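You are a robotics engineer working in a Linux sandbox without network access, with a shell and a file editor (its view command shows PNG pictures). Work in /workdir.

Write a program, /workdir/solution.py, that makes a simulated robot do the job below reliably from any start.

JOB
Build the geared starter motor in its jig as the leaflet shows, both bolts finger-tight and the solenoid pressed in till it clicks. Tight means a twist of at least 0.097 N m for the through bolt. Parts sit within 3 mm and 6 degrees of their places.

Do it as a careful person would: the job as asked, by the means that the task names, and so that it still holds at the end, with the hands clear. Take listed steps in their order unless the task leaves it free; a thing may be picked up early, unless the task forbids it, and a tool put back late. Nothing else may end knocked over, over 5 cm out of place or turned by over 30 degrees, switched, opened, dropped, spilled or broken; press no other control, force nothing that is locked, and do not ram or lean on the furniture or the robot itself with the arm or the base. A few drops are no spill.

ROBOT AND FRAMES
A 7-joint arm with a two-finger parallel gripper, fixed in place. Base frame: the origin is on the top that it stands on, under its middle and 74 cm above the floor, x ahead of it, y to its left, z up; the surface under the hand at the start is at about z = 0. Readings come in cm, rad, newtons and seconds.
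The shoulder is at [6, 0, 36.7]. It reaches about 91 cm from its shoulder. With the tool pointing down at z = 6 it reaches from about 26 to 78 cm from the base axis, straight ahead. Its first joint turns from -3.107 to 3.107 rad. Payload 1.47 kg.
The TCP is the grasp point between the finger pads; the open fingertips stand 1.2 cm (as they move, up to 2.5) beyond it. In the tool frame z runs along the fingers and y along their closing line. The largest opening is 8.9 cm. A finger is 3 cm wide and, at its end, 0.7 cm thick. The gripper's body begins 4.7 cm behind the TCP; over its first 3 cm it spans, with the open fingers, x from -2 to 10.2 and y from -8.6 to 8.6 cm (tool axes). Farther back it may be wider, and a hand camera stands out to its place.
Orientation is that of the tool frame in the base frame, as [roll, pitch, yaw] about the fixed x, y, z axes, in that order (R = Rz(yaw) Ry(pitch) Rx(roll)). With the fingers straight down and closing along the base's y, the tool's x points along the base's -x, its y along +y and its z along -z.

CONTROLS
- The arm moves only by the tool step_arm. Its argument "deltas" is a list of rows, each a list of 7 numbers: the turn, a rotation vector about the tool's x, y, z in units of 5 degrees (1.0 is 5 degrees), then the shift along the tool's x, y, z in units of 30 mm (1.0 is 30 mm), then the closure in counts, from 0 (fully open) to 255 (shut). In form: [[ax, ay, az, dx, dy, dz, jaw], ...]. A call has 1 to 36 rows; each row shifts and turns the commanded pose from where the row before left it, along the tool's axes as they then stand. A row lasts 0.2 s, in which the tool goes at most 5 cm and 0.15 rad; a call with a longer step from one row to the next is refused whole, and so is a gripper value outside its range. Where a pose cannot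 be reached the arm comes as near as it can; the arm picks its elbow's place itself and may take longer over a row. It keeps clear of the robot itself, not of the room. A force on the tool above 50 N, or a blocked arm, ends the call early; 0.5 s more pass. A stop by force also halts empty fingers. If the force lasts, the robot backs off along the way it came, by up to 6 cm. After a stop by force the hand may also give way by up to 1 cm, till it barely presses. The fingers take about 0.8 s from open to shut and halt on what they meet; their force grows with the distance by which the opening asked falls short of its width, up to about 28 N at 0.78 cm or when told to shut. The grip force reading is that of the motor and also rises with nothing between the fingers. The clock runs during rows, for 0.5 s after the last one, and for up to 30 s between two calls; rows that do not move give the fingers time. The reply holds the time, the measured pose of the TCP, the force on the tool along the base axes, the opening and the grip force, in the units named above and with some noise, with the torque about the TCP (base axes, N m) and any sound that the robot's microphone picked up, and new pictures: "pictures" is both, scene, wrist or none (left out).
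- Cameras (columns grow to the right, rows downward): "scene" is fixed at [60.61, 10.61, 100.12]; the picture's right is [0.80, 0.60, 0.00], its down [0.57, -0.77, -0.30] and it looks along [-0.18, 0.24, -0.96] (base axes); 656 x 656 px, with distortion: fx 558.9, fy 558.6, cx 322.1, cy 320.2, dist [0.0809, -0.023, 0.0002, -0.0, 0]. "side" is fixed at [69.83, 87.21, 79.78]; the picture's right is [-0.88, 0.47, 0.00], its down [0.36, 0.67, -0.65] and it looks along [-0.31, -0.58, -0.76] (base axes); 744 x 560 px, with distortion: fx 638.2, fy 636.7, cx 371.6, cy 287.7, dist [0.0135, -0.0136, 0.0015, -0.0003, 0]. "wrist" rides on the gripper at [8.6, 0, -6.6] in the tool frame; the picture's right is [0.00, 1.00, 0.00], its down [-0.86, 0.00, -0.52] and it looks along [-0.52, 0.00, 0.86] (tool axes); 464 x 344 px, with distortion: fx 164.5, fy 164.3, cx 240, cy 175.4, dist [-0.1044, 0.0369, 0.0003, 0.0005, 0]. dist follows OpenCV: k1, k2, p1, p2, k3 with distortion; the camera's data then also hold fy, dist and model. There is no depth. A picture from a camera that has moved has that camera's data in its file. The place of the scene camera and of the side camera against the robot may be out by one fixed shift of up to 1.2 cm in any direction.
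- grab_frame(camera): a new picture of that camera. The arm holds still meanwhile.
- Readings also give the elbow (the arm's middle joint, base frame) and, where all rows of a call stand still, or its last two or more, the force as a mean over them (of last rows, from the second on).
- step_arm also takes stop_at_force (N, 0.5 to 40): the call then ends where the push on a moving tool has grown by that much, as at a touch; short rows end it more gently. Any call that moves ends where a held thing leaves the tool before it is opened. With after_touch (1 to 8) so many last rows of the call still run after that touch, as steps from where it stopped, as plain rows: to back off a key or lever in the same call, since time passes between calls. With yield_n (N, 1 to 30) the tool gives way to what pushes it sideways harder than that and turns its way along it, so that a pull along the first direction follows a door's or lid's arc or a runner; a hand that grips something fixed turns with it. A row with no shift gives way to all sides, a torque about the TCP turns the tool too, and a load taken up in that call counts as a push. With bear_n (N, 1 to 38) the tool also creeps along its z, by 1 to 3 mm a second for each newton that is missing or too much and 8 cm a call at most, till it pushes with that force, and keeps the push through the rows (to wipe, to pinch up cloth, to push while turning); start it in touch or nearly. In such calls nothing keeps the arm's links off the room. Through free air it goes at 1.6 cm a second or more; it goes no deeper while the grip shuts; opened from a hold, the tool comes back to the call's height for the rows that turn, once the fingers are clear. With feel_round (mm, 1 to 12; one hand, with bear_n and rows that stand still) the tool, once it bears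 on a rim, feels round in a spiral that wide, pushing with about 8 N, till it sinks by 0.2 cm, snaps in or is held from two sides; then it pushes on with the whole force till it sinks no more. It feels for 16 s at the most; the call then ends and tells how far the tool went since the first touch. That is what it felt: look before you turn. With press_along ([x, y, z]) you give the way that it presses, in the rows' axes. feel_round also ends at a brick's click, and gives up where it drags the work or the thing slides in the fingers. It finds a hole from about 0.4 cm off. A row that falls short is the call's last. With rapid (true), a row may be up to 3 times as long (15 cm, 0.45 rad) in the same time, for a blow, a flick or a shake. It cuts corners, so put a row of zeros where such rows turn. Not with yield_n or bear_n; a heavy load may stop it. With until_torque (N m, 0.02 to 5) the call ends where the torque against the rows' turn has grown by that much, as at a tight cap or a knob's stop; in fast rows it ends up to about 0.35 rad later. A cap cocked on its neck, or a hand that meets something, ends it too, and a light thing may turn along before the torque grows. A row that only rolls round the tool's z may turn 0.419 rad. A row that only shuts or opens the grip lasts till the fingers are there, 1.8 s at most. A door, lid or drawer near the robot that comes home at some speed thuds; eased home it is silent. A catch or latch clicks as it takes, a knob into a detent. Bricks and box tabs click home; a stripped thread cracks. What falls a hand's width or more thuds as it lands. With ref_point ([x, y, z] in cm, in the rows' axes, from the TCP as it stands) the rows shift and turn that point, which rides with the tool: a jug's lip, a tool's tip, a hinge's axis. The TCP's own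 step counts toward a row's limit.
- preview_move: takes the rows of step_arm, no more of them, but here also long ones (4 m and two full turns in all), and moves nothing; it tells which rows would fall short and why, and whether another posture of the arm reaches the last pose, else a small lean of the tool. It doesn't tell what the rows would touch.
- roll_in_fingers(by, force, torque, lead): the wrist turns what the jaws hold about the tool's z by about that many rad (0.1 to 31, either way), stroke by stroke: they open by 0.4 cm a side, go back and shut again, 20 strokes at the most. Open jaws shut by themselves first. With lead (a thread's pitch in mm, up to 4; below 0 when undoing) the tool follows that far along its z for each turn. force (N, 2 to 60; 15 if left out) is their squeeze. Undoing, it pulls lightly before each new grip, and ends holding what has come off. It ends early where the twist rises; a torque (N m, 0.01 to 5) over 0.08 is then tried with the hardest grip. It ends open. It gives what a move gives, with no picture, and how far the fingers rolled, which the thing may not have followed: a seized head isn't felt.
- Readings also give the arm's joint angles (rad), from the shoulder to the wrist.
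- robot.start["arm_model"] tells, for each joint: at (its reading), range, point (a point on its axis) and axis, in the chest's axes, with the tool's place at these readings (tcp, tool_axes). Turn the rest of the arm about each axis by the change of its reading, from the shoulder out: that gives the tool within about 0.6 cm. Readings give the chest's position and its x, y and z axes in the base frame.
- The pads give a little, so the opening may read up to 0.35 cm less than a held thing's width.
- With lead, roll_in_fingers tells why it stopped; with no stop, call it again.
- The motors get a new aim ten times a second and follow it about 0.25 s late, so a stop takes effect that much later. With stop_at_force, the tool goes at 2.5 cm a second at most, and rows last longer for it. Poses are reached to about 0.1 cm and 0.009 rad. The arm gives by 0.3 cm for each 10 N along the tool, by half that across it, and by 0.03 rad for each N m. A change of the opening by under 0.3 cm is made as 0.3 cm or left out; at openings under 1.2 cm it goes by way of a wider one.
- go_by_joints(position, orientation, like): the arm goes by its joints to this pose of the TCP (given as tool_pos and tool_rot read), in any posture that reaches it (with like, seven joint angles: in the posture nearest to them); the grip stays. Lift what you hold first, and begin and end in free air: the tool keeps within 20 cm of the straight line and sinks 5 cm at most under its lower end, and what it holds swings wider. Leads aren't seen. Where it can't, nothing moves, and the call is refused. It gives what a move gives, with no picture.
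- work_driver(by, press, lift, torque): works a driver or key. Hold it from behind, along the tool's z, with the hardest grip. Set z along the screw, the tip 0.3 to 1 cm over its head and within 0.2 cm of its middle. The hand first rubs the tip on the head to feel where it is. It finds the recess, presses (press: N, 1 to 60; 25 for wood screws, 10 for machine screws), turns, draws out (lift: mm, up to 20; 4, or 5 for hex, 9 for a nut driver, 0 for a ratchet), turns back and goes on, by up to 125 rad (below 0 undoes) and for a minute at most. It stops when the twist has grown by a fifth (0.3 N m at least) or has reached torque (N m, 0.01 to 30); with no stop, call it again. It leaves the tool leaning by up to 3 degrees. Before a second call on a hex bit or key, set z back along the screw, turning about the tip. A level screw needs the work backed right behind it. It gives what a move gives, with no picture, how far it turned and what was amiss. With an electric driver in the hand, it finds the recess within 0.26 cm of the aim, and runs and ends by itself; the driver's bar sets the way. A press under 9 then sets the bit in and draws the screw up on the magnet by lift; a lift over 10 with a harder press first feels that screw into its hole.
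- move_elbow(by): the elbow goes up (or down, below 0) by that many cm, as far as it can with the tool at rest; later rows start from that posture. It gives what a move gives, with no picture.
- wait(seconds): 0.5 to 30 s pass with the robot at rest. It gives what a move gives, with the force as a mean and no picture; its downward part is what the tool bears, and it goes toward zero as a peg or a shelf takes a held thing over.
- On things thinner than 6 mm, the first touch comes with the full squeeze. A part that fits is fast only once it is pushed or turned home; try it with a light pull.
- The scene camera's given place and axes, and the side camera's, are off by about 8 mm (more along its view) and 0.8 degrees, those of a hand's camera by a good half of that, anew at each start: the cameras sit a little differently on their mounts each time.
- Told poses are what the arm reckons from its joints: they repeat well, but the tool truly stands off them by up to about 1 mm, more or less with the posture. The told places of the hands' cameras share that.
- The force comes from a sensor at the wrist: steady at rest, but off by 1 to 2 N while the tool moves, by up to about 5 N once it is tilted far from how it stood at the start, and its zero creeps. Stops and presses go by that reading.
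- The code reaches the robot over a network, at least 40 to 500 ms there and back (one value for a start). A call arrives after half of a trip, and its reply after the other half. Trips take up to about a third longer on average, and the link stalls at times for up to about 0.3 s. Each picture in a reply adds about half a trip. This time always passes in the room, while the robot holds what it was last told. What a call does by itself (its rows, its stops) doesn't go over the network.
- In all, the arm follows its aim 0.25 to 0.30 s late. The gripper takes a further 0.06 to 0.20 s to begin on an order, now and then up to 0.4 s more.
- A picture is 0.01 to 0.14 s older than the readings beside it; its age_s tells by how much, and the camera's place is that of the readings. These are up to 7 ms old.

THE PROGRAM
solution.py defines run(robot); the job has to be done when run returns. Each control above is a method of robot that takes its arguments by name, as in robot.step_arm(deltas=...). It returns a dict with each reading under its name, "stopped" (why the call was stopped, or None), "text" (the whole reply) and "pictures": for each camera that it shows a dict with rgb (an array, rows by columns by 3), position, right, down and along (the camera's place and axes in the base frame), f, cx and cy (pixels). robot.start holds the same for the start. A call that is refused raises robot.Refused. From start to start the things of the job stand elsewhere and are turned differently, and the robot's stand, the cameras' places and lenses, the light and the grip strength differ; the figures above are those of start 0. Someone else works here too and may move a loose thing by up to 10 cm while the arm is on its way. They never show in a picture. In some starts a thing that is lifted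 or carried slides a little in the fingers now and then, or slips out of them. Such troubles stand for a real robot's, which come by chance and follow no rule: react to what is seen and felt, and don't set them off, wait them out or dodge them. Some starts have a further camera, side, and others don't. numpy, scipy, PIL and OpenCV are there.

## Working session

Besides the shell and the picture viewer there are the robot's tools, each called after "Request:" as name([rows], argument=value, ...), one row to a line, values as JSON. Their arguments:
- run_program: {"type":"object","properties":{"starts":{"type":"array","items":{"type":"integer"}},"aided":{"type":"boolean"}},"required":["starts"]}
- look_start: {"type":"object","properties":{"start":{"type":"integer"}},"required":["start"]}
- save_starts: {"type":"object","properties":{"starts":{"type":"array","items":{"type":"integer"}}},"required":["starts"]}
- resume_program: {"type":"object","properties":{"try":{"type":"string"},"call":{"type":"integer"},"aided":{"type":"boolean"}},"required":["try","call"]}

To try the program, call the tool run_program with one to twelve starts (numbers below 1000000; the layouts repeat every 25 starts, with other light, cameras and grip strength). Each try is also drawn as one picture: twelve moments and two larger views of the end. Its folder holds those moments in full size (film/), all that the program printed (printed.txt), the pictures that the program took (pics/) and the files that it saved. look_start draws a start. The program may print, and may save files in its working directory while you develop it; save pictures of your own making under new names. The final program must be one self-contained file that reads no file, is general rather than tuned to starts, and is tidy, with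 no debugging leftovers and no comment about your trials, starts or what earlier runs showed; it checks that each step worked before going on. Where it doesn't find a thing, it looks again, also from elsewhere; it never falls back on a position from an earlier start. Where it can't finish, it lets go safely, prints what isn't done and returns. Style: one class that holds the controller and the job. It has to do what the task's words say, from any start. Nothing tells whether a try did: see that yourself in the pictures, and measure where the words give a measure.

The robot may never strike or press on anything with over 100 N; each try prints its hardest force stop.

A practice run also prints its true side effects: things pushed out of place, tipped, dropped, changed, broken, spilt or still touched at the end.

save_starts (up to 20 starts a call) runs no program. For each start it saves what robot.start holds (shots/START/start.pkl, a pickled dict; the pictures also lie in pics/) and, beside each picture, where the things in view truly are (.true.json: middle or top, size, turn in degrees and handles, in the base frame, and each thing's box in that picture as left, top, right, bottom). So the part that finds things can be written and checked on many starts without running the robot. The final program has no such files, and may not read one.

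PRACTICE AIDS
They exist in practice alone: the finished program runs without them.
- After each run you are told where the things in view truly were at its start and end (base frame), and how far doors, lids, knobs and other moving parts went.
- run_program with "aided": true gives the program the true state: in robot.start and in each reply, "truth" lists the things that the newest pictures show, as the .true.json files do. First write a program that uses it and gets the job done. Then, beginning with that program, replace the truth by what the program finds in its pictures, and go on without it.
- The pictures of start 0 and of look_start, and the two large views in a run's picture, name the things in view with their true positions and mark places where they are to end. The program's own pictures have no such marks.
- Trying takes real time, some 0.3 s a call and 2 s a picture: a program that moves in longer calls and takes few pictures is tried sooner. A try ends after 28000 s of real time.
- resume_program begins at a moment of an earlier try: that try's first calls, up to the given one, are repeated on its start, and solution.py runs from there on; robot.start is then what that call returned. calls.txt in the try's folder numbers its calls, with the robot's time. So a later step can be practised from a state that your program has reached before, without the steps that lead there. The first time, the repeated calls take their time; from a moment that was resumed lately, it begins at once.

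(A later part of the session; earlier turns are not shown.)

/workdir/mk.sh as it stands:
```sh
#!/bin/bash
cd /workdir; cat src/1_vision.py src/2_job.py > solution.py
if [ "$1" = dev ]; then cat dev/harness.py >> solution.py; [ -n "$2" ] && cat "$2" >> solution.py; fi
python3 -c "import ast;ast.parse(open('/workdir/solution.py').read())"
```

```bash
cd /workdir && sed -n 400,780p src/2_job.py
```

```text
            self.jig = self.spot_jig(self.overview(), poses, 65)
            if self.jig is not None:
                self.jig[2, 3] = 0
                return
        raise Trouble('the jig was not found')

    def calibrate_hand_camera(self):
        """Looks at the jig from all round to learn how the hand's camera sits on its mount."""
        def over_jig(yaw, height, back):
            yaw += azimuth(self.jig[:3, 3])
            return pointing_down(apply(self.jig, (0, -2, height)) - back * heading(yaw), yaw)

        self.unwind()
        self.park()
        self.first_pictures = {camera: self.overview(camera).image
                               for camera in self.robot.start['pictures'] if camera != 'wrist'}
        view = self.aligned_overview()
        self.fixed[1:] = [Thing(RACKS, self.jig), self.find_leaflet(view)]
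        self.loose = [Sighting(shape, self.jig @ shift(*place), 0.9) for shape, place in IN_RACKS]
        self.survey(view, self.bench_centres())
        views, hand = [], hand_model(self.opening)
        for yaw, height, back in ((2.1, 22, 2), (2.1, 13, 5), (0.7, 13, 0), (0, 22, 6),
                                  (-0.7, 13, 5), (-2.1, 13, 0), (-2.1, 22, 6)):
            pose = over_jig(yaw, height, back)
            while pose[2, 3] < 36 and room_round([Thing(hand, pose)], self.things(), 4.0) < 3.5:
                pose = raised(pose, 1.0)
            self.travel(pose)
            view = self.look()
            seen = self.spot_jig(view, [self.jig], 5)
            if seen is not None:
                views.append((view, seen))
        if len(views) < 4:
            raise Trouble('the hand camera does not see the jig')
        self.mount, jig, error = calibrate(views, self.jig, [])
        if error > 0.6:
            raise Trouble('the views of the jig do not agree')
        correction = jig @ inverse(self.jig)
        self.jig = jig
        self.outward = azimuth(jig[:3, 3]) - yaw_of(jig)
        self.loose = [seen._replace(pose=correction @ seen.pose) for seen in self.loose]
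        self.fixed[1:] = [Thing(shape, correction @ pose) for shape, pose in self.fixed[1:]]

    def park(self, aside=0.0):
        """Draws the arm back out of the scene camera's view of the bench."""
        self.travel(from_polar([azimuth(self.jig[:3, 3]) + aside, 24, 38, 0, 0, 0, 0]))

    def aligned_overview(self, camera='scene'):
        """A picture from a fixed camera, whose place is corrected by where it shows the jig."""
        view = self.overview(camera)
        seen = self.spot_jig(view, [self.jig], 5)
        return view if seen is None else view._replace(pose=self.jig @ inverse(seen) @ view.pose)

    def find_leaflet(self, view):
        poses = [self.jig @ shift(0, 16) @ turn(z=a) @ turn(x=LEAFLET_SLOPE)
                 for a in np.radians(np.arange(-24, 25, 4))]
        pose = colour_search(view, LEAFLET, poses, 18)[0].pose
        line = np.arange(-2, 2.1, 0.25)
        turns = [turn_about(pose[:3, 3], (0, 0, a)) for a in np.arange(-0.16, 0.16, 0.01)]
        moves = [shift(x, y) @ spin for spin in turns for x in line for y in line]
        return Thing(LEAFLET, edge_scan(view, Thing(LEAFLET, pose), [], moves))

    @staticmethod
    def candidates(view, part, pose, radius, others, count):
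        """Places round a pose where the view seems to show the part, the likeliest first."""
        period = period_of(part)
        poses = [pose @ turn(z=a) for a in np.arange(0, max(period, 0.1), 0.27)]
        found = []
        for rough in colour_search(view, part.model, poses, radius, others, count):
            if rough.score < 0.35:
                continue
            near = scan_level(view, Thing(part.model, rough.pose), others, 0.4)
            if period:
                near = scan_yaw(view, Thing(part.model, near), others, period)
            fit = fit_pose([view], Thing(part.model, near), others,
                           [1, 1, 0.02, 0, 0, 0.3 * bool(period)], (2.5, 1.5, 1.5))
            if fit.score > (0.62 if view.hand else 0.5) and fit.score * rough.score > 0.3:
                found.append(Sighting(part.model, raised(fit.pose, pose[2, 3] - fit.pose[2, 3]),
                                      fit.score * rough.score + bool(view.hand)))
        return sorted(found, key=lambda seen: -seen.score)

    def on_bench(self, point, margin=0.0):
        local = apply(inverse(self.jig), point)[:2]
        return (local + margin > BENCH[0]).all() and (local - margin < BENCH[1]).all()

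    def floor_at(self, point):
        """The height on which a part comes to rest there: the bench's or that of the jig's plate."""
        plate = JIG.prisms[1]
        local = apply(inverse(self.jig), point) * (1, 1, 0)
        return PLATE_TOP * (local @ plate.planes.T <= plate.reach).all()

    def bench_centres(self):
        """The centres of squares of 22 cm that cover the bench."""
        line = range(-66, 67, 22)
        centres = [self.jig[:3, 3] * (1, 1, 0) + (x, y, 0) for x in line for y in line]
        return [centre for centre in centres if self.on_bench(centre, 12)]

    def missing(self, part):
        """How many parts of that kind are neither in the jig nor known to be anywhere."""
        return (sum(other.model is part.model and other.name not in self.built for other in PARTS.values())
                - sum(seen.model is part.model for seen in self.loose))

    def survey(self, view, centres):
        """Notes the parts that a view shows standing on the bench and that are not known yet."""
        places = [shift(*centre[:2]) for centre in centres]
        places.append(shift(*apply(self.jig, JIG.prisms[1].centre)[:2], PLATE_TOP))
        for part in ON_BENCH:
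            known = [seen for seen in self.loose if seen.model is part.model]
            count, others = self.missing(part) + len(known), self.things(*known)
            found = [seen for place in places if count for seen in
                     self.candidates(view, part, place, 11.5, others, count + 1)]
            for seen in sorted(found, key=lambda seen: -seen.score):
                foot = seen.pose[:3, 3]
                if (count and self.on_bench(foot) and abs(self.floor_at(foot) - foot[2]) < 0.1
                        and clearance(foot[None] + 0.4 * UP, others) > 0.3):
                    others.append(Thing(*seen[:2]))
                    count -= 1
                    if all(apart(seen.pose, old.pose) > 1.5 for old in known):
                        self.loose.append(seen)

    def confirm(self, view, part, old):
        """Renews a sighting from near by, or drops it if the part is not there."""
        self.forget(old)
        thing, others, period = Thing(*old[:2]), self.things(), period_of(part)
        if self.stands_free(old):
            self.loose += self.candidates(view, part, old.pose, 2.5, others, 1)
            return
        fit = fit_pose([view], thing._replace(pose=scan_level(view, thing, others, 0.2)), others,
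                       [0.1, 0.1, 0.02, 0, 0, 0.1 * bool(period or tilt_of(old.pose) > 0.1)])
        racked = any(shape is old.model and apart(old.pose, self.jig @ shift(*place)) < 0.4
                     for shape, place in IN_RACKS)
        if fit.score > 0.35:
            self.loose.append(Sighting(part.model, fit.pose, max(1 + fit.score, old.score)))
        elif racked or share_in_view(view, thing, others) < 0.3:
            self.loose.append(old._replace(score=max(1.3, old.score)))

    @staticmethod
    def stands_free(seen):
        return (any(part.model is seen.model for part in ON_BENCH)
                and seen.pose[2, 3] < PLATE_TOP + 0.1 and tilt_of(seen.pose) < 0.01)

    def review(self, view, centre):
        """Brings what is known of the loose parts round a place up to date."""
        for old in sorted(self.loose, key=lambda seen: -height_of(seen.model)):
            if (self.stands_free(old) and 1 < apart(old.pose, centre) < 14
                    and share_in_view(view, Thing(*old[:2]), self.things(old)) > 0.7):
                self.confirm(view, next(part for part in ON_BENCH if part.model is old.model), old)
        self.survey(view, [centre[:3, 3]])

    def see_jig(self, view):
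        """Takes the jig's pose as it appears from the arm's present posture."""
        fit = fit_pose([view], Thing(JIG, self.jig), self.things('jig'), [0.2, 0.2, 0.2, 0, 0, 0.01])
        if fit.score < 0.5:
            raise Trouble('the jig is not seen in its place')
        self.jig = fit.pose

    def see_built(self, view, part):
        """The pose of a part that is in the jig, in the jig's frame."""
        thing = Thing(part.model, self.jig @ self.built[part.name])
        others = self.things(part.name)
        if part.model is BOLT:
            if sample(view.maps[OCHRE], project(view, apply(thing.pose, [[12.6 * UP]]))) < 0.5:
                return Fit(self.built[part.name], 0.0)
            thing = Thing(BOLT_HEAD, thing.pose)
            thing = thing._replace(pose=edge_scan(view, thing, others, [shift(z=z / 10) for z in range(7)]))
            thing = thing._replace(pose=scan_yaw(view, thing, others, period_of(part)))
        fit = fit_pose([view], thing, others, [0.1, 0.1, 0.2, 0.02, 0.02, 0.1 * bool(period_of(part))],
                       (4, 3, 2, 1.5, 1.5))
        return Fit(inverse(self.jig) @ fit.pose, fit.score)

    def see_carrier(self, view):
        """The turn of the drive shaft, which spins freely with the planets on it."""
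        names = list(self.built)
        shaft = self.built['drive shaft']
        planets = [disc(0.82, 6.0, 7.0, BRASS, at=(inverse(shaft) @ self.built[name])[:2, 3])
                   for name in names[1:]]
        shape, others = model(*SHAFT.prisms, *planets), self.things(*names)
        spun = scan_yaw(view, Thing(shape, self.jig @ shaft @ turn(z=-0.54)), others, 1.1)
        kept, spun = (fit_pose([view], Thing(shape, pose), others, [0.02, 0.02, 0.01, 0, 0, 0.05],
                               (2, 1.5, 1.5)) for pose in (self.jig @ shaft, spun))
        fit = spun if spun.score > max(kept.score + 0.1, 0.72) else kept
        return turn(z=yaw_of(inverse(self.jig @ shaft) @ fit.pose) * (fit.score > 0.55))

    # ---- looking for what is missing

    def traces_of(self, part, view, centres, earlier=None):
        known = [points_of([thing]) for thing in self.things('jig') if thing.model is not RACKS]
        if not view.hand:
            cube = ARM_RADIUS * np.array(list(itertools.product((-1.2, 1.2), repeat=3)))
            known += [np.vstack([cube + self.reply['elbow'], cube + end])
                      for end in (SHOULDER, wrist_of(self.tool))]
            known.append(apply(self.tool, hand_model(WIDEST).points))
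        supports = [thing for thing in self.things() if thing.model is RACKS or thing.model is JIG]
        return traces(view, part.model, centres, known, supports, earlier)[:2]

    def leads(self, part):
        """Points at which a part may be: where the fixed cameras show something new, where it
        was last, and then wherever any camera shows its colours."""
        centres = sorted(self.bench_centres(), key=lambda centre: np.linalg.norm(centre - self.tool[:3, 3]))
        for aside in (0.0, -0.9, 0.9):
            self.park(aside)
            new, old = [], []
            for camera, earlier in self.first_pictures.items():
                view = self.aligned_overview(camera)
                if camera == 'scene' and not aside:
                    self.fixed[2] = self.find_leaflet(view)
                new += self.traces_of(part, view, centres, earlier)
                old += self.traces_of(part, view, centres)
            yield from new[:1] + [middle_of(hint) for hint in self.hints] + new[1:] + old
        for centre in centres:
            view = self.look_at(centre, 0.0, 16.0)
            if view is not None:
                yield from self.traces_of(part, view, [centre])

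    def search(self, part):
        tried = []
        for point in self.leads(part):
            if all(np.linalg.norm(point - other) > 3 for other in tried):
                tried.append(point)
                if self.inspect(part, point):
                    self.hints = []
                    return True
        return False

    def inspect(self, part, point):
        """Looks at a place from three sides and notes the part if it is there."""
        views = [self.look_at(point, yaw) for yaw in np.copysign(2.1, polar(self.tool)[3]) * np.r_[1, 0, -1]]
        views, seat = [view for view in views if view is not None], self.seat_of(part)
        guesses = [pose for pose in (self.jig @ seat, *(hint.pose for hint in self.hints))
                   if np.linalg.norm(middle_of(Thing(part.model, pose)) - point) < 7]
        if len(views) < 2:
            return False
        pose = find_any_way_up(views, part.model, period_of(part), point, guesses, self.things())
        if pose is None:
            return False
        pose = self.settled(part, pose)
        if in_seat(part, self.jig @ seat, pose):
            self.built[part.name] = seat
        else:
            self.loose.append(Sighting(part.model, pose, 3.0))
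        return True

    def settled(self, part, pose):
        """The pose made upright and put on the bench, where it is nearly so."""
        middle, axis = middle_of(Thing(part.model, pose)), pose[:3, 2]
        if tilt_of(pose) > lie_of(part, pose):
            pose, axis = turn_about(middle, np.pi * pose[:3, 0]) @ pose, -axis
        if tilt_of(pose) < 0.25 / np.ptp(part.model.points, axis=0).max():
            pose = turn_about(middle, swing(axis, UP)) @ pose
        points = apply(pose, part.model.points)
        gap = min(point[2] - self.floor_at(point) for point in points)
        return raised(pose, -gap) if abs(gap) < 0.22 else pose

    # ---- picking up

    def seat_of(self, part):
        """Where the part belongs, in the jig's frame."""
        number = int(part.name[-1]) - 1 if part.name[-1].isdigit() else 0
        x = y = 0.0
        if part.model is PLANET:
            outward = heading(self.outward)
            x, y, _ = PINS[np.argsort(-PINS @ outward)[number]]
        elif part.model is BOLT:
            x = BOLT_SPAN * (1 - 2 * number)
        elif part.model is SOLENOID:
            y = SOCKET_Y
        return shift(x, y, part.seat)

    def plan_place(self, part, grip, in_hand, things):
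        """The part's seat in the jig's frame, turned so that the hand has the most room."""
        seat, hand, count = self.seat_of(part), hand_model(max(grip.width, 1.2) + 0.8), part.folds or 24
        for short in np.arange(0, 0.1 + part.fallen.slides * (not grip.usual), 0.5):
            best = Fit(None, -np.inf)
            for angle in np.arange(count) * 2 * np.pi / count:
                tool = self.jig @ seat @ turn(z=angle) @ inverse(in_hand)
                if reachable(raised(tool, short)) and reachable(raised(tool, part.lead + 2)):
                    room = room_for(hand, raised(tool, short + 0.25), things, 1.0)
                    score = room + 2 * min(room, 0.3) - 0.15 * roll_cost(tool)
                    if room > (0.1 if grip.usual else 0.5) and score > best.score:
                        best = Fit(seat @ turn(z=angle), score)
            if best.pose is not None:
                return Goal(best.pose, short)
        return None

    def free_spots(self, things):
        """Places on the bench with much room round them and at a handy distance from the arm."""
        def merit(spot):
            handy = 0.4 * min(8 - abs(np.linalg.norm(spot[:2] - SHOULDER[:2]) - 45), 0)
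            return clearance(spot + np.outer((0.5, 6.0), UP), things, 12.0) + handy

        spots = apply(self.jig, [(x, y, 0) for x in range(-32, 41, 4) for y in range(-18, 7, 4)]) * (1, 1, 0)
        return sorted(spots, key=merit, reverse=True)[:8]

    @staticmethod
    def plan_rest(part, grip, in_hand, things, spots, tilt):
        """Where to put a part on the bench so that it comes to rest with the given tilt."""
        def miss(lean):
            return abs(lie_of(part, pointing_down((0, 0, 0), 0, lean) @ in_hand) - tilt)

        hand, slack = hand_model(grip.width), 0.3 if tilt else part.fallen.rights
        leans = wrap(np.arctan2(in_hand[0, 2], -in_hand[2, 2]) + np.arange(128) * np.pi / 64)
        for off, lean in sorted((miss(lean) + abs(lean) / 50, lean) for lean in leans[abs(leans) < 1.15]):
            tool, short = pointing_down((0, 0, 0), 0, lean), 1.5 * (off > 0.9)
            height = -apply(tool @ in_hand, part.model.points)[:, 2].min()
            if off > slack or room_over_bench(hand, raised(tool, height + short)) < 0.1:
                continue
            for spot, yaw in itertools.product(spots, (1.4, -1.4, 0.7, -0.7, 0.0)):
                tool = pointing_down(spot + height * UP, azimuth(spot) + yaw, lean)
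                if (reachable(tool) and reachable(raised(tool, 12))
                        and room_for(hand, raised(tool, short + 1), things, 1.5) > 1
                        and clearance(apply(tool @ in_hand, part.model.points), things) > 1.5):
                    return Goal(tool @ in_hand, short)
        return None

    def plan_grasp(self, part, seen):
        """The best grip on a loose part, and whether it takes the part straight into the jig.
        If none does, it is one for standing the part on the bench, or else for laying it there."""
        things = self.things(seen)
        spots, yaw_now = self.free_spots(things), polar(self.tool)[3]

        @lru_cache(None)
        def merit(number):
            grip = grips[number]
            tool, hand = seen.pose @ grip.tool, hand_model(grip.opening)
            if not all(reachable(raised(tool, up)) for up in (0, 4, 8, 12)):
                return -np.inf
            room = room_over_bench(hand_model(grip.width), tool)
            for up in (0, 3, 6):
                room = min(room, room_for(hand, backed_off(tool, up), things, 1.5))
                if room < 0.1:
                    return -np.inf
            closed = [Thing(hand_model(grip.width + 0.3), tool)]
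            if not grip.usual and room_round(closed, [Thing(*seen[:2])], 0.1) < 0.03:
                return -np.inf
            eye = apply(tool, CAMERA)
            sight = apply(seen.pose, grip.pivot * UP) - eye
            hidden = cast(things, eye, unit(sight[None]), 0.7)[0][0] < np.linalg.norm(sight) - 1.5
            return (room + 4 * min(room, 0.5) - grip.cost - roll_cost(tool) - 0.8 * hidden
                    - 0.1 * abs(polar(tool)[3] - yaw_now)
                    - sum(apart(tool, old) < 2 and np.linalg.norm(spin_of(inverse(old) @ tool)) < 0.4
                          for old in self.tried_grasps))

        def best_grip(serves):
            best, most = None, -np.inf
            for number in np.argsort([grip.cost for grip in grips]):
                if 3.5 - grips[number].cost > most and merit(number) > most and serves(grips[number]):
                    best, most = grips[number], merit(number)
            return best

        def goes_in(grip):
            return ((grip.usual or not part.fallen.rights and grip.tool[2, 2] < -0.4)
                    and self.plan_place(part, grip, inverse(grip.tool), things))

        def rests(tilt):
            return lambda grip: self.plan_rest(part, grip, inverse(grip.tool), things, spots, tilt)

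        grips = list(usual_grips(part)) if tilt_of(seen.pose) < 0.6 else []
        chosen = best_grip(goes_in)
        if chosen is None:
            grips += other_grips(part, seen.pose)
            chosen = best_grip(goes_in)
        if chosen is not None:
            return chosen, True
        chosen = part.fallen.rights and best_grip(rests(0.0)) or best_grip(rests(part.fallen.tilt))
        if chosen is None:
            raise Trouble(f'the hand cannot get at the {part.name}')
        return chosen, False

    def choose(self, part):
        """The likeliest of the loose parts of that kind that the hand can take, and its plan."""
        options = [seen for seen in self.loose if seen.model is part.model]
        options.sort(key=lambda seen: apart(seen.pose, self.tool) / 10 * (seen.score > 1) - 4 * seen.score)
        for seen in options:
            with suppress(Trouble):
                return seen, *self.plan_grasp(part, seen)
        for seen in options:
            self.doubt(seen)
        raise Trouble(f'no {part.name} is seen where the hand gets at it')

    def doubt(self, seen):
        """Has a part looked for anew, beginning where it seemed to be."""
        self.forget(seen)
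```

```bash
cd /workdir && sed -n 780,1150p src/2_job.py
```

```text
        self.forget(seen)
        self.hints.append(Thing(*seen[:2]))

    def hover(self, seen, grip):
        grasp, top = seen.pose @ grip.tool, points_of([seen[:2]])[:, 2].max()
        low = apply(grasp, fingertip(grip.width) * UP)[2]
        self.jaw = jaw_for(grip.opening)
        self.travel(backed_off(grasp, max(top + 2, CARRY_HEIGHT) - low))

    def pick(self, part):
        """Takes up a part. Returns whether it is held so that it can go into the jig."""
        if abs(self.reply['joint angles'][2]) > 1.3:
            self.unwind()
        seen, grip, goes_in = self.choose(part)
        for _ in range(6):
            self.hover(seen, grip)
            above, before = self.look(), seen.pose
            self.confirm(above, part, seen)
            self.review(above, before)
            seen, grip, goes_in = self.choose(part)
            if apart(seen.pose, before) < 1.5:
                break
        self.hover(seen, grip)
        try:
            self.take(part, seen, grip, above)
        except Trouble:
            self.tried_grasps.append(seen.pose @ grip.tool)
            self.doubt(seen)
            raise
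        way = seen.pose[:3, 2] if grip.usual else UP
        distance = max(6.0, (part.lead + 1) * (apart(seen.pose, self.jig) < 6))
        if not self.follow([shift(*up * way) @ self.aim for up in (0.2, 0.6, 1.2, distance)], 8.0):
            raise Trouble(f'the {part.name} did not come up')
        return goes_in

    def take(self, part, seen, grip, above):
        """Goes down round a part, closes on it and finds how it sits in the fingers."""
        grasp = seen.pose @ grip.tool
        if not self.follow([grasp], 2.5, stop_at_force=5):
            if self.tool[2, 3] > grasp[2, 3] + 0.2:
                raise Trouble(f'the fingers met something beside the {part.name}')
            self.follow([raised(self.aim, 0.15)], 2.0)
        near, thing, others = self.look(), Thing(*seen[:2]), self.things(seen)
        keyed = bool(period_of(part)) or not grip.usual
        in_view = share_in_view(near, thing, others) > 0.25
        sigmas = [0.2, 0.2, 0.06, 0, 0, 0.1 * keyed]
        if in_view and self.stands_free(seen) and fit_pose([near], thing, others, sigmas).score < 0.4:
            raise Trouble(f'the {part.name} is not between the fingers')
        fit = fit_pose([above, near][:1 + in_view], thing, others, sigmas)
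        self.grip(-1)
        view = self.look()
        if abs(self.opening - grip.width) > 0.35:
            raise Trouble(f'the fingers did not close on the {part.name}')
        self.forget(seen)
        pose = self.tool @ squared(part, grip, inverse(self.tool) @ (fit if fit.score > 0.3 else seen).pose)
        fit = fit_pose([view], Thing(part.model, pose), others, [0.1, 0.1, 0.01, 0.01, 0.01, 0.05 * keyed])
        self.held, self.hold, self.taken_from = part, grip, seen.pose
        self.in_hand = inverse(self.tool) @ (fit.pose if in_view and fit.score > 0.4 else pose)

    def holding(self):
        return self.held is not None and self.opening > self.hold.width - 0.45

    def check_grip(self):
        if not self.holding():
            raise Trouble(f'the {self.held.name} has slipped')

    def see_held(self, view):
        """Finds how the part sits in the fingers now."""
        self.check_grip()
        part, others, usual = self.held, self.things('held'), self.hold.usual
        keyed = usual and bool(period_of(part))
        thing = Thing(BOLT_HEAD if part.model is BOLT else part.model, self.tool @ self.in_hand)
        pinch = self.tool @ shift(*apply(self.in_hand, self.hold.pivot * UP))
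        tilts = 0.0 if part.model is BOLT else 1.0
        sigmas = [0.1, 0.1, 0.01 if usual else 0.05, 0.01 * tilts, (0.01 if usual else 0.02) * tilts, 0.05 * keyed]
        fit = fit_pose([view], thing, others, sigmas, frame=pinch)
        slides = [pinch @ shift(x, 0, z) @ turn(y=angle) @ inverse(pinch)
                  for x in np.arange(-0.72, 0.73, 0.08) for z in np.arange(-0.4, 0.9, 0.08)
                  for angle in np.unique(tilts * np.arange(-0.3, 0.31, 0.03))]
        slid = fit_pose([view], thing._replace(pose=edge_scan(view, thing, others, slides)), others,
                        [0.3, 0.1, 0.3, 0.01 * tilts, 0.1 * tilts, 0.1 * keyed], frame=pinch)
        before, after = (project(view, apply(pose, thing.model.points)) for pose in (fit.pose, slid.pose))
        if slid.score > fit.score + 0.1 and np.linalg.norm(after - before, axis=1).max() > 2:
            fit = slid
        if fit.score >= 0.4:
            self.in_hand = inverse(self.tool) @ fit.pose
        elif usual:
            raise Trouble(f'the {part.name} is not seen in the fingers')
        if part.model is BOLT:
            self.see_bolt_tip(view)

    def see_bolt_tip(self, view):
        """A held bolt can only tilt straight towards the camera or away from it, which shows
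        in nothing but where its colour ends."""
        pose, eye = self.tool @ self.in_hand, view.pose[:3, 3]
        head, tip = apply(pose, 12.1 * UP), pose[:3, 3]
        across = np.cross(unit(tip - head), unit(eye - tip)) @ self.tool[:3, 1]
        if abs(across) < 0.2:
            return
        axis, angles = np.sign(across) * self.tool[:3, 1], np.arange(-0.35, 0.35, 0.002)
        tips = head + Rotation.from_rotvec(np.outer(angles, axis)).apply(tip - head)
        end = np.argmax(sample(view.maps[GOLD], project(view, tips)[None])[0] < 0.3)
        angle = angles[end] - 0.008
        if end and abs(angle) > 0.019:
            self.in_hand = inverse(self.tool) @ turn_about(head, angle * axis) @ pose

    # ---- putting in

    def line_up(self, part, seat):
        """Looks from over the seat. Gives the tool's pose in line with the pin or hole that
        the part meets first, and its pose with the part in its seat."""
        view = self.look()
        self.see_held(view)
        if self.hold.usual or share_in_view(view, Thing(JIG, self.jig), self.things('jig')) > 0.5:
            self.see_jig(view)
        entry = seat[:3, 3]
        if part.model is PLANET:
            entry = apply(self.see_carrier(view), entry)
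        elif part.model is BOLT:
            cover = self.see_built(view, PARTS['end cover'])
            if cover.score > 0.5:
                entry = apply(cover.pose @ inverse(self.built['end cover']), entry + part.lead * UP)
        home = seat @ inverse(self.in_hand)
        return self.jig @ shift(*(entry - seat[:3, 3])[:2]) @ home, self.jig @ home

    def lower(self, entry, home, lead, end=-0.5, enough=0.15):
        """Lowers the held part till it bears. Where it is stopped before it is low enough, it
        tries a little to each side. Returns how far over its seat it stands."""
        way = [raised(entry, lead + 0.4), raised(entry, lead - 0.55), raised(home, lead - 0.8),
               raised(home, end)]
        probes, lowest, aside, centre = [], np.inf, np.zeros(3), np.zeros(3)
        while True:
            self.follow([shift(*aside) @ pose for pose in way if pose[2, 3] < self.aim[2, 3]],
                        1.1, stop_at_force=8)
            self.check_grip()
            gap = self.tool[2, 3] - home[2, 3]
            if gap < lowest - 0.35:
                probes, lowest, centre = list(PROBES), gap, aside
            if gap < enough or not probes:
                return gap
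            aside = centre + probes.pop(0)
            start = raised(entry if gap > lead - 0.55 else home, gap + 0.3)
            self.follow([raised(self.aim, 0.3), shift(*aside) @ start], 2.0)

    def let_go(self):
        """Opens the fingers a little and draws them up off the part."""
        thing = Thing(self.held.model, self.tool @ self.in_hand)
        self.grip(max(self.opening, 1.2) + 0.8)
        if not self.hold.usual:
            self.still(8)
        self.held, self.hints = None, [thing]
        low = apply(self.tool, fingertip(self.opening) * UP)[2] - 1.5 * abs(self.tool[2, 0])
        self.rise(max(points_of([thing])[:, 2].max() - low, 0) + 2.0)

    def place(self, part):
        for _ in range(4):
            goal = self.plan_place(part, self.hold, self.in_hand, self.things('held'))
            if goal is None:
                raise Trouble(f'the {part.name} cannot be put in as it is held')
            self.travel(raised(self.jig @ goal.pose @ inverse(self.in_hand), part.lead + 2.0))
            entry, home = self.line_up(part, goal.pose)
            if apart(entry, self.tool) < 0.6 and np.linalg.norm(spin_of(inverse(entry) @ self.tool)) < 0.06:
                break
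        self.follow([raised(entry, part.lead + 0.6)], 4.0)
        if part.model is BOLT:
            # Once it is well into the cover it is let go in any case, as it would lift the cover.
            end, enough = max(goal.short, BOLT_SINKS), part.lead - 2.0
        else:
            end, enough = goal.short or -0.5, goal.short + 0.15
        if self.lower(entry, home, part.lead, end, enough) > enough + (0.15 if self.hold.usual else 0.3):
            raise Trouble(f'the {part.name} does not go into its seat')
        self.let_go()
        self.built[part.name] = goal.pose
        self.check_seated(part, self.look() if self.hold.usual else None)
        self.hints = []

    def check_seated(self, part, view=None):
        """Strikes a part off those in the jig unless it is seen in its seat."""
        seat = self.built[part.name]
        if view is None:
            view = self.look_at(apply(self.jig @ seat, height_of(part.model) * UP), 0.0, 5.0) or self.look()
        with suppress(Trouble):
            self.see_jig(view)
        fit = self.see_built(view, part)
        if fit.score < 0.45 or not in_seat(part, seat, fit.pose):
            del self.built[part.name]
            self.hints.append(Thing(part.model, self.jig @ seat))
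            raise Trouble(f'the {part.name} does not sit in its place')

    def set_down(self, part, back=False):
        """Puts the held part on a free spot, upright if it can, or back where it was."""
        with suppress(Trouble):
            self.see_held(self.look())
        self.check_grip()
        things, goal = self.things('held'), None
        for tilt in () if back else (0.0, part.fallen.tilt):
            goal = goal or self.plan_rest(part, self.hold, self.in_hand, things, self.free_spots(things), tilt)
        home = (goal.pose if goal else self.taken_from) @ inverse(self.in_hand)
        self.travel(raised(home, 7.0))
        if goal is None:
            self.lower(home, home, 6.0, enough=0.5)
        elif self.follow([raised(home, goal.short + 0.6)], 2.5, stop_at_force=5):
            self.follow([raised(home, goal.short or -0.4)], 0.5, stop_at_force=3)
        self.check_grip()
        self.let_go()

    def recover(self):
        """Gets the hand empty and up after a step that did not work."""
        part = self.held
        if self.holding():
            self.follow([raised(self.aim, 1.0)], 2.0)
            with suppress(Trouble):
                self.set_down(part, back=not part.fallen.rights)
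        if self.holding():
            self.follow([raised(self.aim, -self.tool[2, 3])], 2.5, stop_at_force=4)
            self.let_go()
        elif self.held:
            self.hints = [Thing(part.model, pose) for pose in (self.taken_from, self.jig @ self.seat_of(part))]
            self.held, self.knocked = None, apart(self.tool, self.jig) < 15
        if self.jaw == 255:
            self.grip(self.opening + 1.0)
        self.rise(max(1.0, 20 - self.tool[2, 3]))

    def advance(self, part):
        """Takes the next step towards having the part in the jig. Returns False if it is lost."""
        if self.missing(part) > 0:
            return self.search(part)
        last = PARTS[list(self.built)[-1]] if self.built else None
        knocked, self.knocked = self.knocked, False
        if knocked and last and not any(last.model is shape for shape in (SHAFT, PLANET, BOLT)):
            self.check_seated(last)
        if self.pick(part):
            self.place(part)
        else:
            self.set_down(part)
        return True

    def put_in(self, parts):
        """Works on the first of the parts that is not in the jig, till all are."""
        steps = Counter()
        while todo := [part for part in parts if part.name not in self.built]:
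            part = todo[0]
            if steps[part.name] > 14:
                raise Trouble(f'the {part.name} could not be put in')
            steps[part.name] += 1
            try:
                if not self.advance(part):
                    print(f'The {part.name} is not to be seen.')
                    steps[part.name] += 7
            except (Trouble, self.robot.Refused) as trouble:
                print(f'Trying again, as {trouble}.')
                self.recover()

    def persist(self, step, *arguments):
        """Takes a step, up to three times where it does not work."""
        for _ in range(2):
            try:
                return step(*arguments)
            except (Trouble, self.robot.Refused) as trouble:
                print(f'Trying again, as {trouble}.')
                self.recover()
        return step(*arguments)

    # ---- fastening

    def reach_for(self, part, opening, height, yaws):
        """Brings the open fingers, pointing straight down, to a height on a part in the jig."""
        def over(pose, up):
            tools = [pointing_down(apply(pose, (height + up) * UP), yaw_of(pose) + yaw)
                     @ shift(z=-fingertip(opening)) for yaw in yaws]
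            return min(tools, key=lambda tool: abs(polar(tool)[3]))

        self.jaw = jaw_for(opening)
        self.travel(over(self.jig @ self.built[part.name], 2.8))
        view = self.look()
        self.see_jig(view)
        fit = self.see_built(view, part)
        if fit.score < 0.35:
            raise Trouble(f'the {part.name} is not seen in its place')
        x, y, z = self.built[part.name][:3, 3]
        if fit.pose[2, 3] > z + 0.3:
            z = fit.pose[2, 3]
            self.built[part.name] = shift(x, y, min(z, part.seat))
        pose = self.jig @ shift(x, y, z) @ turn(z=yaw_of(fit.pose))
        self.travel(over(pose, 2.0))
        if not self.follow([over(pose, 0.0)], 2.5, stop_at_force=6):
            raise Trouble(f'the fingers met something at the {part.name}')

    def screw(self, bolt, angle):
        """Turns a bolt in by an angle at the most. Returns the twist that stopped it, or 0."""
        self.persist(self.reach_for, bolt, bolt.width + 1.2, bolt.tips + 0.1, HEXAGON)
        turned, why = 0.0, None
        while turned < angle - 0.2 and not why:
            reply = self.note(self.robot.roll_in_fingers(
                by=min(angle - turned, 17.0), force=40 if angle < 7 else 15, torque=TIGHT_TORQUE,
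                lead=PITCH_MM))
            turned, why = turned + max(reply['fingers rolled'], 0.5), reply['stopped']
        self.jaw = jaw_for(bolt.width + 1.2)
        self.rise(3.0)
        self.built[bolt.name] = raised(self.built[bolt.name], -ADVANCE * min(turned, self.turn_left(bolt)))
        about = re.search(r'about ([\d.]+) N m', why or '')
        return float(about[1]) if about else TIGHT_TORQUE * ('torque asked for' in (why or ''))

    def turn_left(self, bolt):
        return (self.built[bolt.name][2, 3] - bolt.seat + THREAD_LENGTH) / ADVANCE

    def tighten(self, bolt, tries):
        """Returns whether the bolt took the twist with its head down on the cover."""
        return any(self.screw(bolt, self.turn_left(bolt) + 2.5) >= LEAST_TORQUE and self.turn_left(bolt) < 6
                   for _ in range(tries))

    def tighten_bolts(self):
        """Runs both bolts down before either is tight, as one alone would cock the cover, and
        goes over them a second time, as each shifts the load on the other."""
        self.screw(BOLTS[1], self.turn_left(BOLTS[1]) - 4.0)
        for bolt in BOLTS:
            if not self.tighten(bolt, 12):
                raise Trouble(f'{bolt.name} does not get tight')
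        for bolt in BOLTS:
            self.tighten(bolt, 2)

    def press_home(self, part):
        """Presses on the solenoid with the fingertips, harder and harder, till it clicks."""
        if self.clicked:
            return
        self.reach_for(part, 1.3, height_of(part.model) + 0.4, SQUARE[1::2])
        start = self.aim
        self.follow([raised(start, -1.8)], 1.0, stop_at_force=5)
        for _ in range(14):
            if self.clicked or np.linalg.norm(self.reply['wrist_force']) > 43:
                break
            self.follow([raised(self.aim, -0.18)], 1.0)
        self.rise(start[2, 3] + 3.0 - self.aim[2, 3])
        if not self.clicked:
            raise Trouble(f'the {part.name} did not click')

    def build(self):
        *motor, solenoid = PARTS.values()
        if self.jig is None:
            self.find_jig()
            self.persist(self.calibrate_hand_camera)
        self.put_in(motor)
        self.tighten_bolts()
        self.tight, self.clicked = True, False
        self.put_in([solenoid])
        self.persist(self.press_home, solenoid)
        self.check_seated(solenoid, self.look())
        self.park()

    def work(self):
        """Does the job, or as much of it as can be done."""
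        try:
            self.build()
            print('The starter motor is built.')
        except (Trouble, self.robot.Refused) as trouble:
            with suppress(Trouble, self.robot.Refused):
                self.recover()
                self.rise(10.0)
            left = [f'the {name} is not in its place' for name in PARTS if name not in self.built]
            left += ['the bolts are not tight'] * (not self.tight)
            left += ['the solenoid is not pressed in'] * (not (self.tight and self.clicked))
            print(f'Stopped, as {trouble}. Not done: {"; ".join(left)}.')


def run(robot):
    StarterBuilder(robot).work()
```

```bash
cd /workdir && cat dev/harness.py dev/t_pl.py dev/x_drop.py dev/sum.sh dev/t1.py dev/drops.py
```

```text
# ================================================================== DEV HARNESS
import pickle, traceback, functools, os, time
np.set_printoptions(precision=3, suppress=True, linewidth=220)
_SKIP = ('t', 'tool_pos', 'tool_rot', 'wrist_force', 'torque', 'grip_width', 'gripper_force', 'joint angles', 'elbow', 'chest position', 'chest axes', 'taken', 'mean force')
_G = dict(n=0, truth=None, b=None, views=[], pic=0)
def _p6(T):
    l = swing(UP, T[:3, 2]); return np.r_[T[:3, 3], np.degrees(l[:2]), np.degrees(yaw_of(turn(*-l) @ T))].round(2)
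class _Log:
    def __init__(s, r): s.r = r; s.start = r.start; s.Refused = r.Refused
    def __getattr__(s, name):
        f = getattr(s.r, name)
        def g(**k):
            try: o = f(**k)
            except s.Refused as e:
                print('   REFUSED', name, e); _G['n'] += 1; raise
            _G['n'] += 1
            if o.get('pictures'): _G['pic'] = _G['n']
            if o.get('truth') and o.get('pictures'): _G['truth'] = o['truth']
            a = {x: (len(y) if x == 'deltas' else np.round(y, 2).tolist() if isinstance(y, (list, float)) else y) for x, y in k.items() if x not in ('like', 'position', 'orientation')}
            ex = [l for l in o['text'].split('\n') if l.split(':')[0] not in _SKIP and not l.startswith('joints allow')]
            if 'tool_pos' in o:
                print(f"  #{_G['n']} t{o['t']} {name[:4]}", *[f'{x[:4]}={y}' for x, y in a.items()], 'p', o['tool_pos'], 'F', o['wrist_force'], 'Tz', o['torque'][2], 'w', o['grip_width'], o['gripper_force'], 'e', round(o['elbow'][2]), *[x.split(': the force on the tool changed by')[0] for x in ex])
            else: print(f"  #{_G['n']}", name, a, *ex)
            return o
        return g
def _wrapf(name, after):
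    f = globals()[name]
    @functools.wraps(f)
    def g(*a, **k):
        r = f(*a, **k); after(r, *a, **k); return r
    globals()[name] = g
def _wrapm(name, after=None, before=None):
    f = getattr(StarterBuilder, name, None)
    if f is None: return
    def g(s, *a, **k):
        if before: before(s, *a, **k)
        try: r = f(s, *a, **k)
        except Trouble as e:
            if not getattr(e, 'told', 0): print('!! TROUBLE in', name, ':', e); e.told = 1
            raise
        if after: after(s, r, *a, **k)
        return r
    setattr(StarterBuilder, name, g)
def _mname(m):
    return next((p.name.rstrip(' 123') for p in PARTS.values() if p.model is m), 'jig' if m is JIG else 'through bolt' if m is BOLT_HEAD else '?')
def _fit_after(r, views, thing, others, sigmas, *a, **k):
    if views[0].focal[0] > 300 or _G.get('quiet'): return
    n = _mname(thing.model); tr = ''
    c = apply(r.pose, (0, 0, thing.model.points[:, 2].max() / 2))
    T = [t for t in (_G['truth'] or []) if t['name'] == n]
    if T:
        t = min(T, key=lambda t: np.linalg.norm(c - t['centre'])); tr = f"truth {t['centre']} foot {t['foot_top_z'][0]} yaw {t['yaw']} tilt {t['tilt']}"
    print(f"    fit {n} {r.score:.2f}", _p6(r.pose), 'd', (r.pose[:3, 3] - thing.pose[:3, 3]).round(2), tr)
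    _G['views'].append((_G['pic'], n, r.pose, r.score))
_wrapf('fit_pose', _fit_after)
_wrapf('calibrate', lambda r, *a: print('CAL mount', r[0][:3, 3], Rotation.from_matrix(r[0][:3, :3]).as_rotvec(), 'jig', _p6(r[1]), 'err', round(r[2], 3)))
_PICS = {}
def _state(s):
    d = {k: (v.copy() if isinstance(v, (dict, set, list)) else v) for k, v in s.__dict__.items() if k not in ('robot', 'reply', 'fixed', 'held', 'loose', 'hints', 'hold', 'first_pictures')}
    d['hold'] = s.hold and tuple(s.hold); d['hints'] = [(_mname(x.model), x.pose) for x in s.hints]
    d['loose'] = [(_mname(x.model), *x[1:]) for x in s.loose]
    d['fixed'] = [t.pose for t in s.fixed]; d['held'] = s.held and s.held.name
    return d
def _keep(s, v, *a, **k):
    _PICS[_G['n']] = dict(pose=v.pose, focal=v.focal, centre=v.centre, dist=v.dist, png=cv2.imencode('.png', v.image.astype(np.uint8))[1], wrist=bool(v.hand), state=_state(s), truth=_G['truth'])
_wrapm('look', _keep); _wrapm('overview', _keep)
_STATES = {}
def _mark(tag):
    def f(s, part=None, *a, **k):
        print(f"== {tag} {part.name if part else ''} after call {_G['n']}"); _STATES[_G['n']] = _state(s)
    return f
for _n in ('pick', 'place', 'recover', 'screw', 'press_home', 'set_down', 'search'): _wrapm(_n, before=_mark(_n))
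_wrapm('see_held', lambda s, r, *a, **k: print('    in hand', _p6(turn(x=np.pi) @ s.in_hand)))
_wrapm('plan_grasp', lambda s, r, p, seen: print('    grasp' if r[0].usual and r[1] else '!! GRASP', polar(seen.pose @ r[0].tool).round(2), 'w', r[0].width, 'in', r[1], _p6(turn(x=np.pi) @ inverse(r[0].tool))[4]))
def _loose(s, r, *a, **k):
    now = [(_mname(x.model), *_p6(x.pose).round(1).tolist(), round(x.score, 2)) for x in s.loose]; old = _G.get('loose', []); _G['loose'] = now
    df = lambda A, B: [a for a in A if not any(a[0] == b[0] and abs(a[1] - b[1]) + abs(a[2] - b[2]) < 3 for b in B)]
    if df(now, old) or df(old, now): print('LOOSE +', df(now, old), '-', df(old, now))
def _loose0(s, *a, **k): _G['loose'] = [(_mname(x.model), *_p6(x.pose).round(1).tolist(), round(x.score, 2)) for x in s.loose]
def _quiet(name):
    f = getattr(StarterBuilder, name)
    def g(s, *a, **k):
        q = _G.get('quiet', 0); _G['quiet'] = 1
        if not q: _loose0(s)
        try: return f(s, *a, **k)
        finally:
            _G['quiet'] = q
            if not q and name != 'inspect': _loose(s, None)
    setattr(StarterBuilder, name, g)
_quiet('inspect'); _quiet('survey'); _quiet('review'); _quiet('calibrate_hand_camera')
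def _inspected(s, r, part, point):
    T = [t for t in _G['truth'] or [] if part.name.startswith(t['name'])]
    t = min(T, key=lambda t: np.linalg.norm(point - t['centre'])) if T else None
    x = s.loose[-1] if r and part.name not in s.built else None
    if x: _G['views'].append((_G['pic'], _mname(x.model), x.pose, 1))
    print('!! INSPECT', _G['n'], *(('at', apply(inverse(s.jig), middle_of(x)).round(1), 'tilt', round(np.degrees(tilt_of(x.pose))), 'err', t and (middle_of(x) - t['centre']).round(1), t and t['tilt']) if x else (r, apply(inverse(s.jig), point).round(), t and (apply(inverse(s.jig), t['centre']).round(1), t['tilt']))))
_wrapm('inspect', _inspected)
def _true_in_hand(s, *a, **k):
    if not s.held: return
    c = middle_of(Thing(s.held.model, s.tool @ s.in_hand)); T = [t for t in _G['truth'] or [] if s.held.name.startswith(t['name'])]
    if T:
        t = min(T, key=lambda t: np.linalg.norm(c - t['centre'])); d = (t['centre'] - c) @ s.tool[:3, :3]
        e = round(np.degrees(tilt_of(s.tool @ s.in_hand)))
        if np.linalg.norm(d) > .22 or min(abs(t['tilt'] - e), abs(180 - t['tilt'] - e)) > 1: print('!! SLID', s.held.name, 'call', _G['n'], d.round(2), 'tilt', t['tilt'], e)
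_wrapm('see_held', before=_true_in_hand)
_wrapm('lower', lambda s, r, e, h, *a, **k: print('    GAP', round(r, 2), 'off', (s.tool[:2, 3] - h[:2, 3]).round(2)))
_wrapm('see_built', lambda s, r, v, p, *a, **k: print('    SEEN', p.name, _p6(r.pose), round(r.score, 2)))
_wrapm('see_carrier', lambda s, r, *a, **k: print('    carrier', round(np.degrees(yaw_of(r)), 1), [t['yaw'] for t in _G['truth'] or [] if t['name'] == 'drive shaft']))
def _restore(b, d):
    d = dict(d); b.held = PARTS.get(d.pop('held')); b.loose = [Sighting(next(p.model for p in PARTS.values() if p.name.startswith(x[0])), *x[1:]) for x in d.pop('loose')]; [d.pop(k, 0) for k in ('tool', 'opening', 'aim', 'free_moves')]
    h = d.pop('hold', None); b.hold = h and Grip(*h); b.hints = [Thing(next(p.model for p in PARTS.values() if p.name.startswith(x[0])), x[1]) for x in d.pop('hints', [])]; b.first_pictures = {'scene': None}
    b.fixed = [Thing(m, p) for m, p in zip((STAND, RACKS, LEAFLET), d.pop('fixed'))]; b.__dict__.update(d)
def _main(b): b.work()
def run(robot):
    b = StarterBuilder(_Log(robot)); _G['b'] = b; t0 = time.process_time()
    try: _main(b)
    except Exception: print('!! CRASH', *[l for l in traceback.format_exc().split('\n') if '^^' not in l and '~~' not in l][-8:], sep='\n')
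    finally:
        pickle.dump(dict(pics=_PICS, fits=_G['views'], states=_STATES), open('dbg.pkl', 'wb'))
    print('END cpu', round(time.process_time() - t0)); print(' ' * 3000)
from t1 import *
cv2.setNumThreads(1)
from multiprocessing import Pool
def job(a):
    r,f,*_=a;d=load(r['run']);b=builder(d,r['views'][0]);P=PARTS[r['part']];t=time.time()
    seen=Sighting(P.model,b.settled(P,f[0]),3);b.loose=[s for s in b.loose if np.linalg.norm(middle_of(s)-middle_of(seen))>1]+[seen]
    for q in PARTS.values():
        if q is P: break
        b.built[q.name]=b.seat_of(q)
        if q.model is not P.model: b.loose=[s for s in b.loose if s.model is not q.model]
    try:
        g,direct=b.plan_grasp(P,seen);tool=seen.pose@g.tool;ih=inverse(g.tool);T=b.things(seen)
        o=f"{'u' if g.usual else 'w' if g.width==P.fallen.waist[1] else 'e'}{np.degrees(np.arccos(-tool[2,2].clip(-1,1)))*np.sign(tool[2,0]):.0f}"
        if direct: o+=f" in{np.degrees(np.arctan2(ih[0,2],-ih[2,2])):.0f}/{b.plan_place(P,g,ih,T).short}"
        else:
            G=b.plan_rest(P,g,ih,T,b.free_spots(T),0) or b.plan_rest(P,g,ih,T,b.free_spots(T),P.fallen.tilt);o+=f" rest{np.degrees(lie_of(P,G.pose)):.0f}"
    except Trouble as e: o='NONE'
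    return r,o,time.time()-t
if __name__=='__main__':
    A=[a for a in pickle.load(open('any.pkl','rb')) if a[3]<1 and (a[0]['t']['tilt']>2 or a[0]['t']['foot_top_z'][0]>.5) or a[4]>175 and 'brush' in a[0]['part']];by={}
    A=[a for a in A if len(sys.argv)<2 or any(x in a[0]['part'] for x in sys.argv[1:])]
    for r,o,dt in Pool(2).map(job,A,1): by.setdefault(r['part'].rstrip(' 123'),[]).append(f"s{r['run'][9:]} t{r['t']['tilt']} {o} {dt:.0f}s|")
    for k,v in by.items(): print(k,*v)

def _drop_travel(b, goal, rng):
    """travels and opens the jaws at a random row"""
    orig = b.robot
    class R:
        Refused = orig.Refused; start = orig.start; done = False
        def __getattr__(s, n): return getattr(orig, n)
        def step_arm(s, deltas, **k):
            if not s.done:
                i = int(rng.integers(0, len(deltas))); s.done = True
                b.jaw = jaw_for(b.opening + 2.5)
                deltas = [r if j < i else r[:6] + [b.jaw] for j, r in enumerate(deltas)][:i + 4]
                b.note(orig.step_arm(deltas=deltas, **k)); raise Trouble('dropped')
    b.robot = R()
    try: b.travel(goal)
    except Trouble: pass
    b.robot = orig
def _main(b):
    b.find_jig(); b.calibrate_hand_camera()
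    rng = np.random.default_rng(int(abs(b.jig[0, 3]) * 1000))
    o = b.robot.preview_move(deltas=[[0, 0, 0, 1, 0, 0, 0], [0, 0, 0, 20, 0, 0, 0]]); print({k: v for k, v in o.items() if k != 'truth'})
    o = b.robot.preview_move(deltas=[[0, 0, 0, 1, 0, 0, 0]]); print({k: v for k, v in o.items() if k != 'truth'})
    print(b.robot.start['arm_model'])
    b.park(); b.overview()
    for part in PARTS.values():
        try: b.pick(part)
        except Trouble:
            b.recover(); continue
        seat = b.plan_place(part, b.in_hand)
        if seat is None: b.recover(); continue
        before = [t['centre'] for t in _PICS[max(n for n in _PICS if not _PICS[n]['wrist'])]['truth'] if part.name.startswith(t['name'])]
        _drop_travel(b, raised(b.jig @ seat @ inverse(b.in_hand), part.lead + 2), rng)
        lost = middle_of(Thing(part.model, b.tool @ b.in_hand)); b.held = None
        b.still(5); b.follow([raised(b.aim, 5)]); b.jaw = 0; b.park(); b.overview(); n0 = _G['n']
        T = [t for t in _G['truth'] if part.name.startswith(t['name'])]
        T = [t for t in T if len(T) == 1 or all(np.linalg.norm(np.subtract(t['centre'], c)) > 0.05 for c in before)]
        if not T: print('DROP', part.name, 'lost', lost, 'not in view'); continue
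        t = T[0]; c = np.array(t['centre']); calls = []
        b.fixed.append(Thing(model(disc(max(t['size'][:2]) / 2, 0, max(t['foot_top_z'][1], 0.5), DARK)), shift(*c[:2])))
        if c[2] > -1:
            for yaw in (-2.1, 0, 2.1):
                try:
                    if b.look_at(c + rng.normal(0, 0.7, 3), yaw): calls.append(_G['n'])
                except Trouble: pass
        print('DROP', part.name, 'scene', n0, 'views', calls, 'lost', lost, 'jigframe', apply(inverse(b.jig), c), t)
#!/bin/bash
# sum.sh 015 016 ... : short digest of runs
for r in "$@"; do for d in /workdir/runs/${r}_*; do echo "### $(basename $d)"
grep -E "^!!|^LOOSE|^Not|^== (search|set_up)|REFUSED|heard: [^s]|left the|Error|Trouble:|passed its limit|^  File.*in [a-z]" $d/printed.txt | grep -v "^LOOSE + \[('armature.*('solenoid" | sed 's/  */ /g; s/ step delt=[0-9]*//; s/ F \[[^]]*\] Tz [^ ]*//; s/; the commanded pose.*//; s/!! TROUBLE in/!!/; s/ after call [0-9]*//; s/the held thing left the tool/LEFT/' | awk '!s[$0]++' | cut -c1-${W:-170} | head -${N:-16}
echo "probes $(awk '/^== place/{n=0} /stop=8/{n++} /GAP/{printf "%d%s ",n,($2>.2||$2<-.2)?"("$2")":""}' $d/printed.txt)"
done; done
from show import *
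import time
def builder(d,n):
    b=StarterBuilder.__new__(StarterBuilder);s=dict(d['states'].get(n) or d['pics'][n]['state'])
    b.held=PARTS.get(s.pop('held'));b.loose=[Sighting(MOD[x[0]],*x[1:]) for x in s.pop('loose')]
    b.fixed=[Thing(m,p) for m,p in zip((STAND,RACKS,LEAFLET),s.pop('fixed'))];h=s.pop('hold',None);b.hold=h and Grip(*h);b.hints=[Thing(MOD[x[0]],x[1]) for x in s.pop('hints',[])];b.tried_grasps=[];b.__dict__.update(s);return b
def nm(m): return next(k for k,v in MOD.items() if v is m)
if __name__=='__main__':
  np.set_printoptions(precision=2,suppress=True)
  for run,n in (('017_start4',69),('017_start2',80),('017_start2',78)):
    d=load(run);v=getview(d,n);b=builder(d,n);t=time.time();k=len(b.loose)
    if not v.hand: seen=b.spot_jig(v,[b.jig],5);v=v._replace(pose=b.jig@inverse(seen)@v.pose);b.survey(v)
    else: b.review(v,b.tool)
    print(run,[(nm(s.model),s.pose[:3,3],round(s.score,2)) for s in b.loose[k:]],time.time()-t)
    for s in b.loose[k:]:
        t=time.time()
        try: print(polar(b.plan_grasp(PARTS['planet gear 3' if '4' in run else 'planet gear 2'],s)),time.time()-t)
        except Trouble as e: print(e,time.time()-t)
  d=load('017_start9')
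  for n,p in ((39,1),(141,3)):
    b=builder(d,n);P=PARTS[f'planet gear {p}'];t=time.time();s,g=b.choose(P);ih=inverse(g)@s.pose;print(polar(g),polar(b.jig@b.plan_place(P,ih)@inverse(ih)),time.time()-t)
import re,glob,ast,numpy as np
def drops(pat='020'):
    R=[]
    for d in sorted(glob.glob(f'/workdir/runs/{pat}_*')):
        for l in open(d+'/printed.txt'):
            if not l.startswith('DROP'): continue
            m=re.match(r"DROP (.*) scene (\d+) views (\[.*?\]) lost \[(.*?)\] jigframe \[(.*?)\] (\{.*\})",l)
            if m: R.append(dict(run=d.split('/')[-1],part=m[1],scene=int(m[2]),views=eval(m[3]),lost=np.array(m[4].split(),float),jf=np.array(m[5].split(),float),t=ast.literal_eval(m[6])))
            else:
                m=re.match(r"DROP (.*) lost \[(.*?)\]",l);R.append(dict(run=d.split('/')[-1],part=m[1],lost=np.array(m[2].split(),float),t=None,views=[]))
    return R
if __name__=='__main__':
    by={}
    for r in drops():
        t=r['t'];by.setdefault(r['part'].rstrip(' 123'),[]).append(f"s{r['run'][9:]}:"+('?' if not t else f"t{t['tilt']}/z{t['foot_top_z'][0]}/d{np.linalg.norm(r['lost'][:2]-t['centre'][:2]):.0f}"))
    for k,v in by.items(): print(k,' '.join(v))
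```

```bash
cd /workdir && ./mk.sh dev && cd dev && cat show.py | head -30; nproc; time python3 t_pl.py solenoid
```

```text
# show.py RUN call [call ...]  (env Z zoom, C cols, O=0 no overlay, CROP=x0,y0,x1,y1) -> dev/a.png
import os
from t_scene import *
exec(open('/workdir/src/2_job.py').read())
def load(run):
    return pickle.load(open(min(glob.glob(f'/workdir/runs/{run}*/dbg.pkl'),key=len),'rb'))
def getview(d,n):
    p=d['pics'][n];im=cv2.imdecode(p['png'],1).astype(np.float32);s=p['state']
    hand=[Thing(Model(hand_prisms(s['opening']),None,None),s['tool'])] if p['wrist'] else []
    return View(p['pose'],p['focal'],p['centre'],p['dist'],im,colour_maps(im),hand)
MOD={p.name.rstrip(' 123'):p.model for p in PARTS.values()};MOD['jig']=JIG
if __name__=='__main__':
    ims=[];Z=float(os.environ.get('Z',1.3))
    for a in sys.argv[1:]:
        if a.startswith('0') or a.startswith('r'): run=a.lstrip('r');d=load(run);continue
        n=int(a);v=getview(d,n)
        th=[Thing(MOD[m],p) for k,m,p,s in d['fits'] if k==n and m in MOD and s>.25] if os.environ.get('O','1')=='1' else []
        im=draw(v,th,Z)
        if 'CROP' in os.environ:
            x0,y0,x1,y1=[int(float(x)*Z) for x in os.environ['CROP'].split(',')];im=np.ascontiguousarray(im[y0:y1,x0:x1])
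        ims.append(lab(im,f'{run}#{n}'))
    h=max(i.shape[0] for i in ims);w=max(i.shape[1] for i in ims)
    ims=[cv2.copyMakeBorder(i,0,h-i.shape[0],0,w-i.shape[1],cv2.BORDER_CONSTANT) for i in ims]
    grid(ims,int(os.environ.get('C',2)),'/workdir/dev/a.png')
2
solenoid s10 t90 w22 rest90 13s| s13 t0 u-0 in0/0.0 0s| s4 t90 w-19 rest90 8s| s5 t143 w42 rest90 15s| s6 t0 u0 in-0/0.0 0s| s9 t90 w36 rest90 2s|
real	0m23.439s
user	0m38.015s
sys	0m0.199s
```

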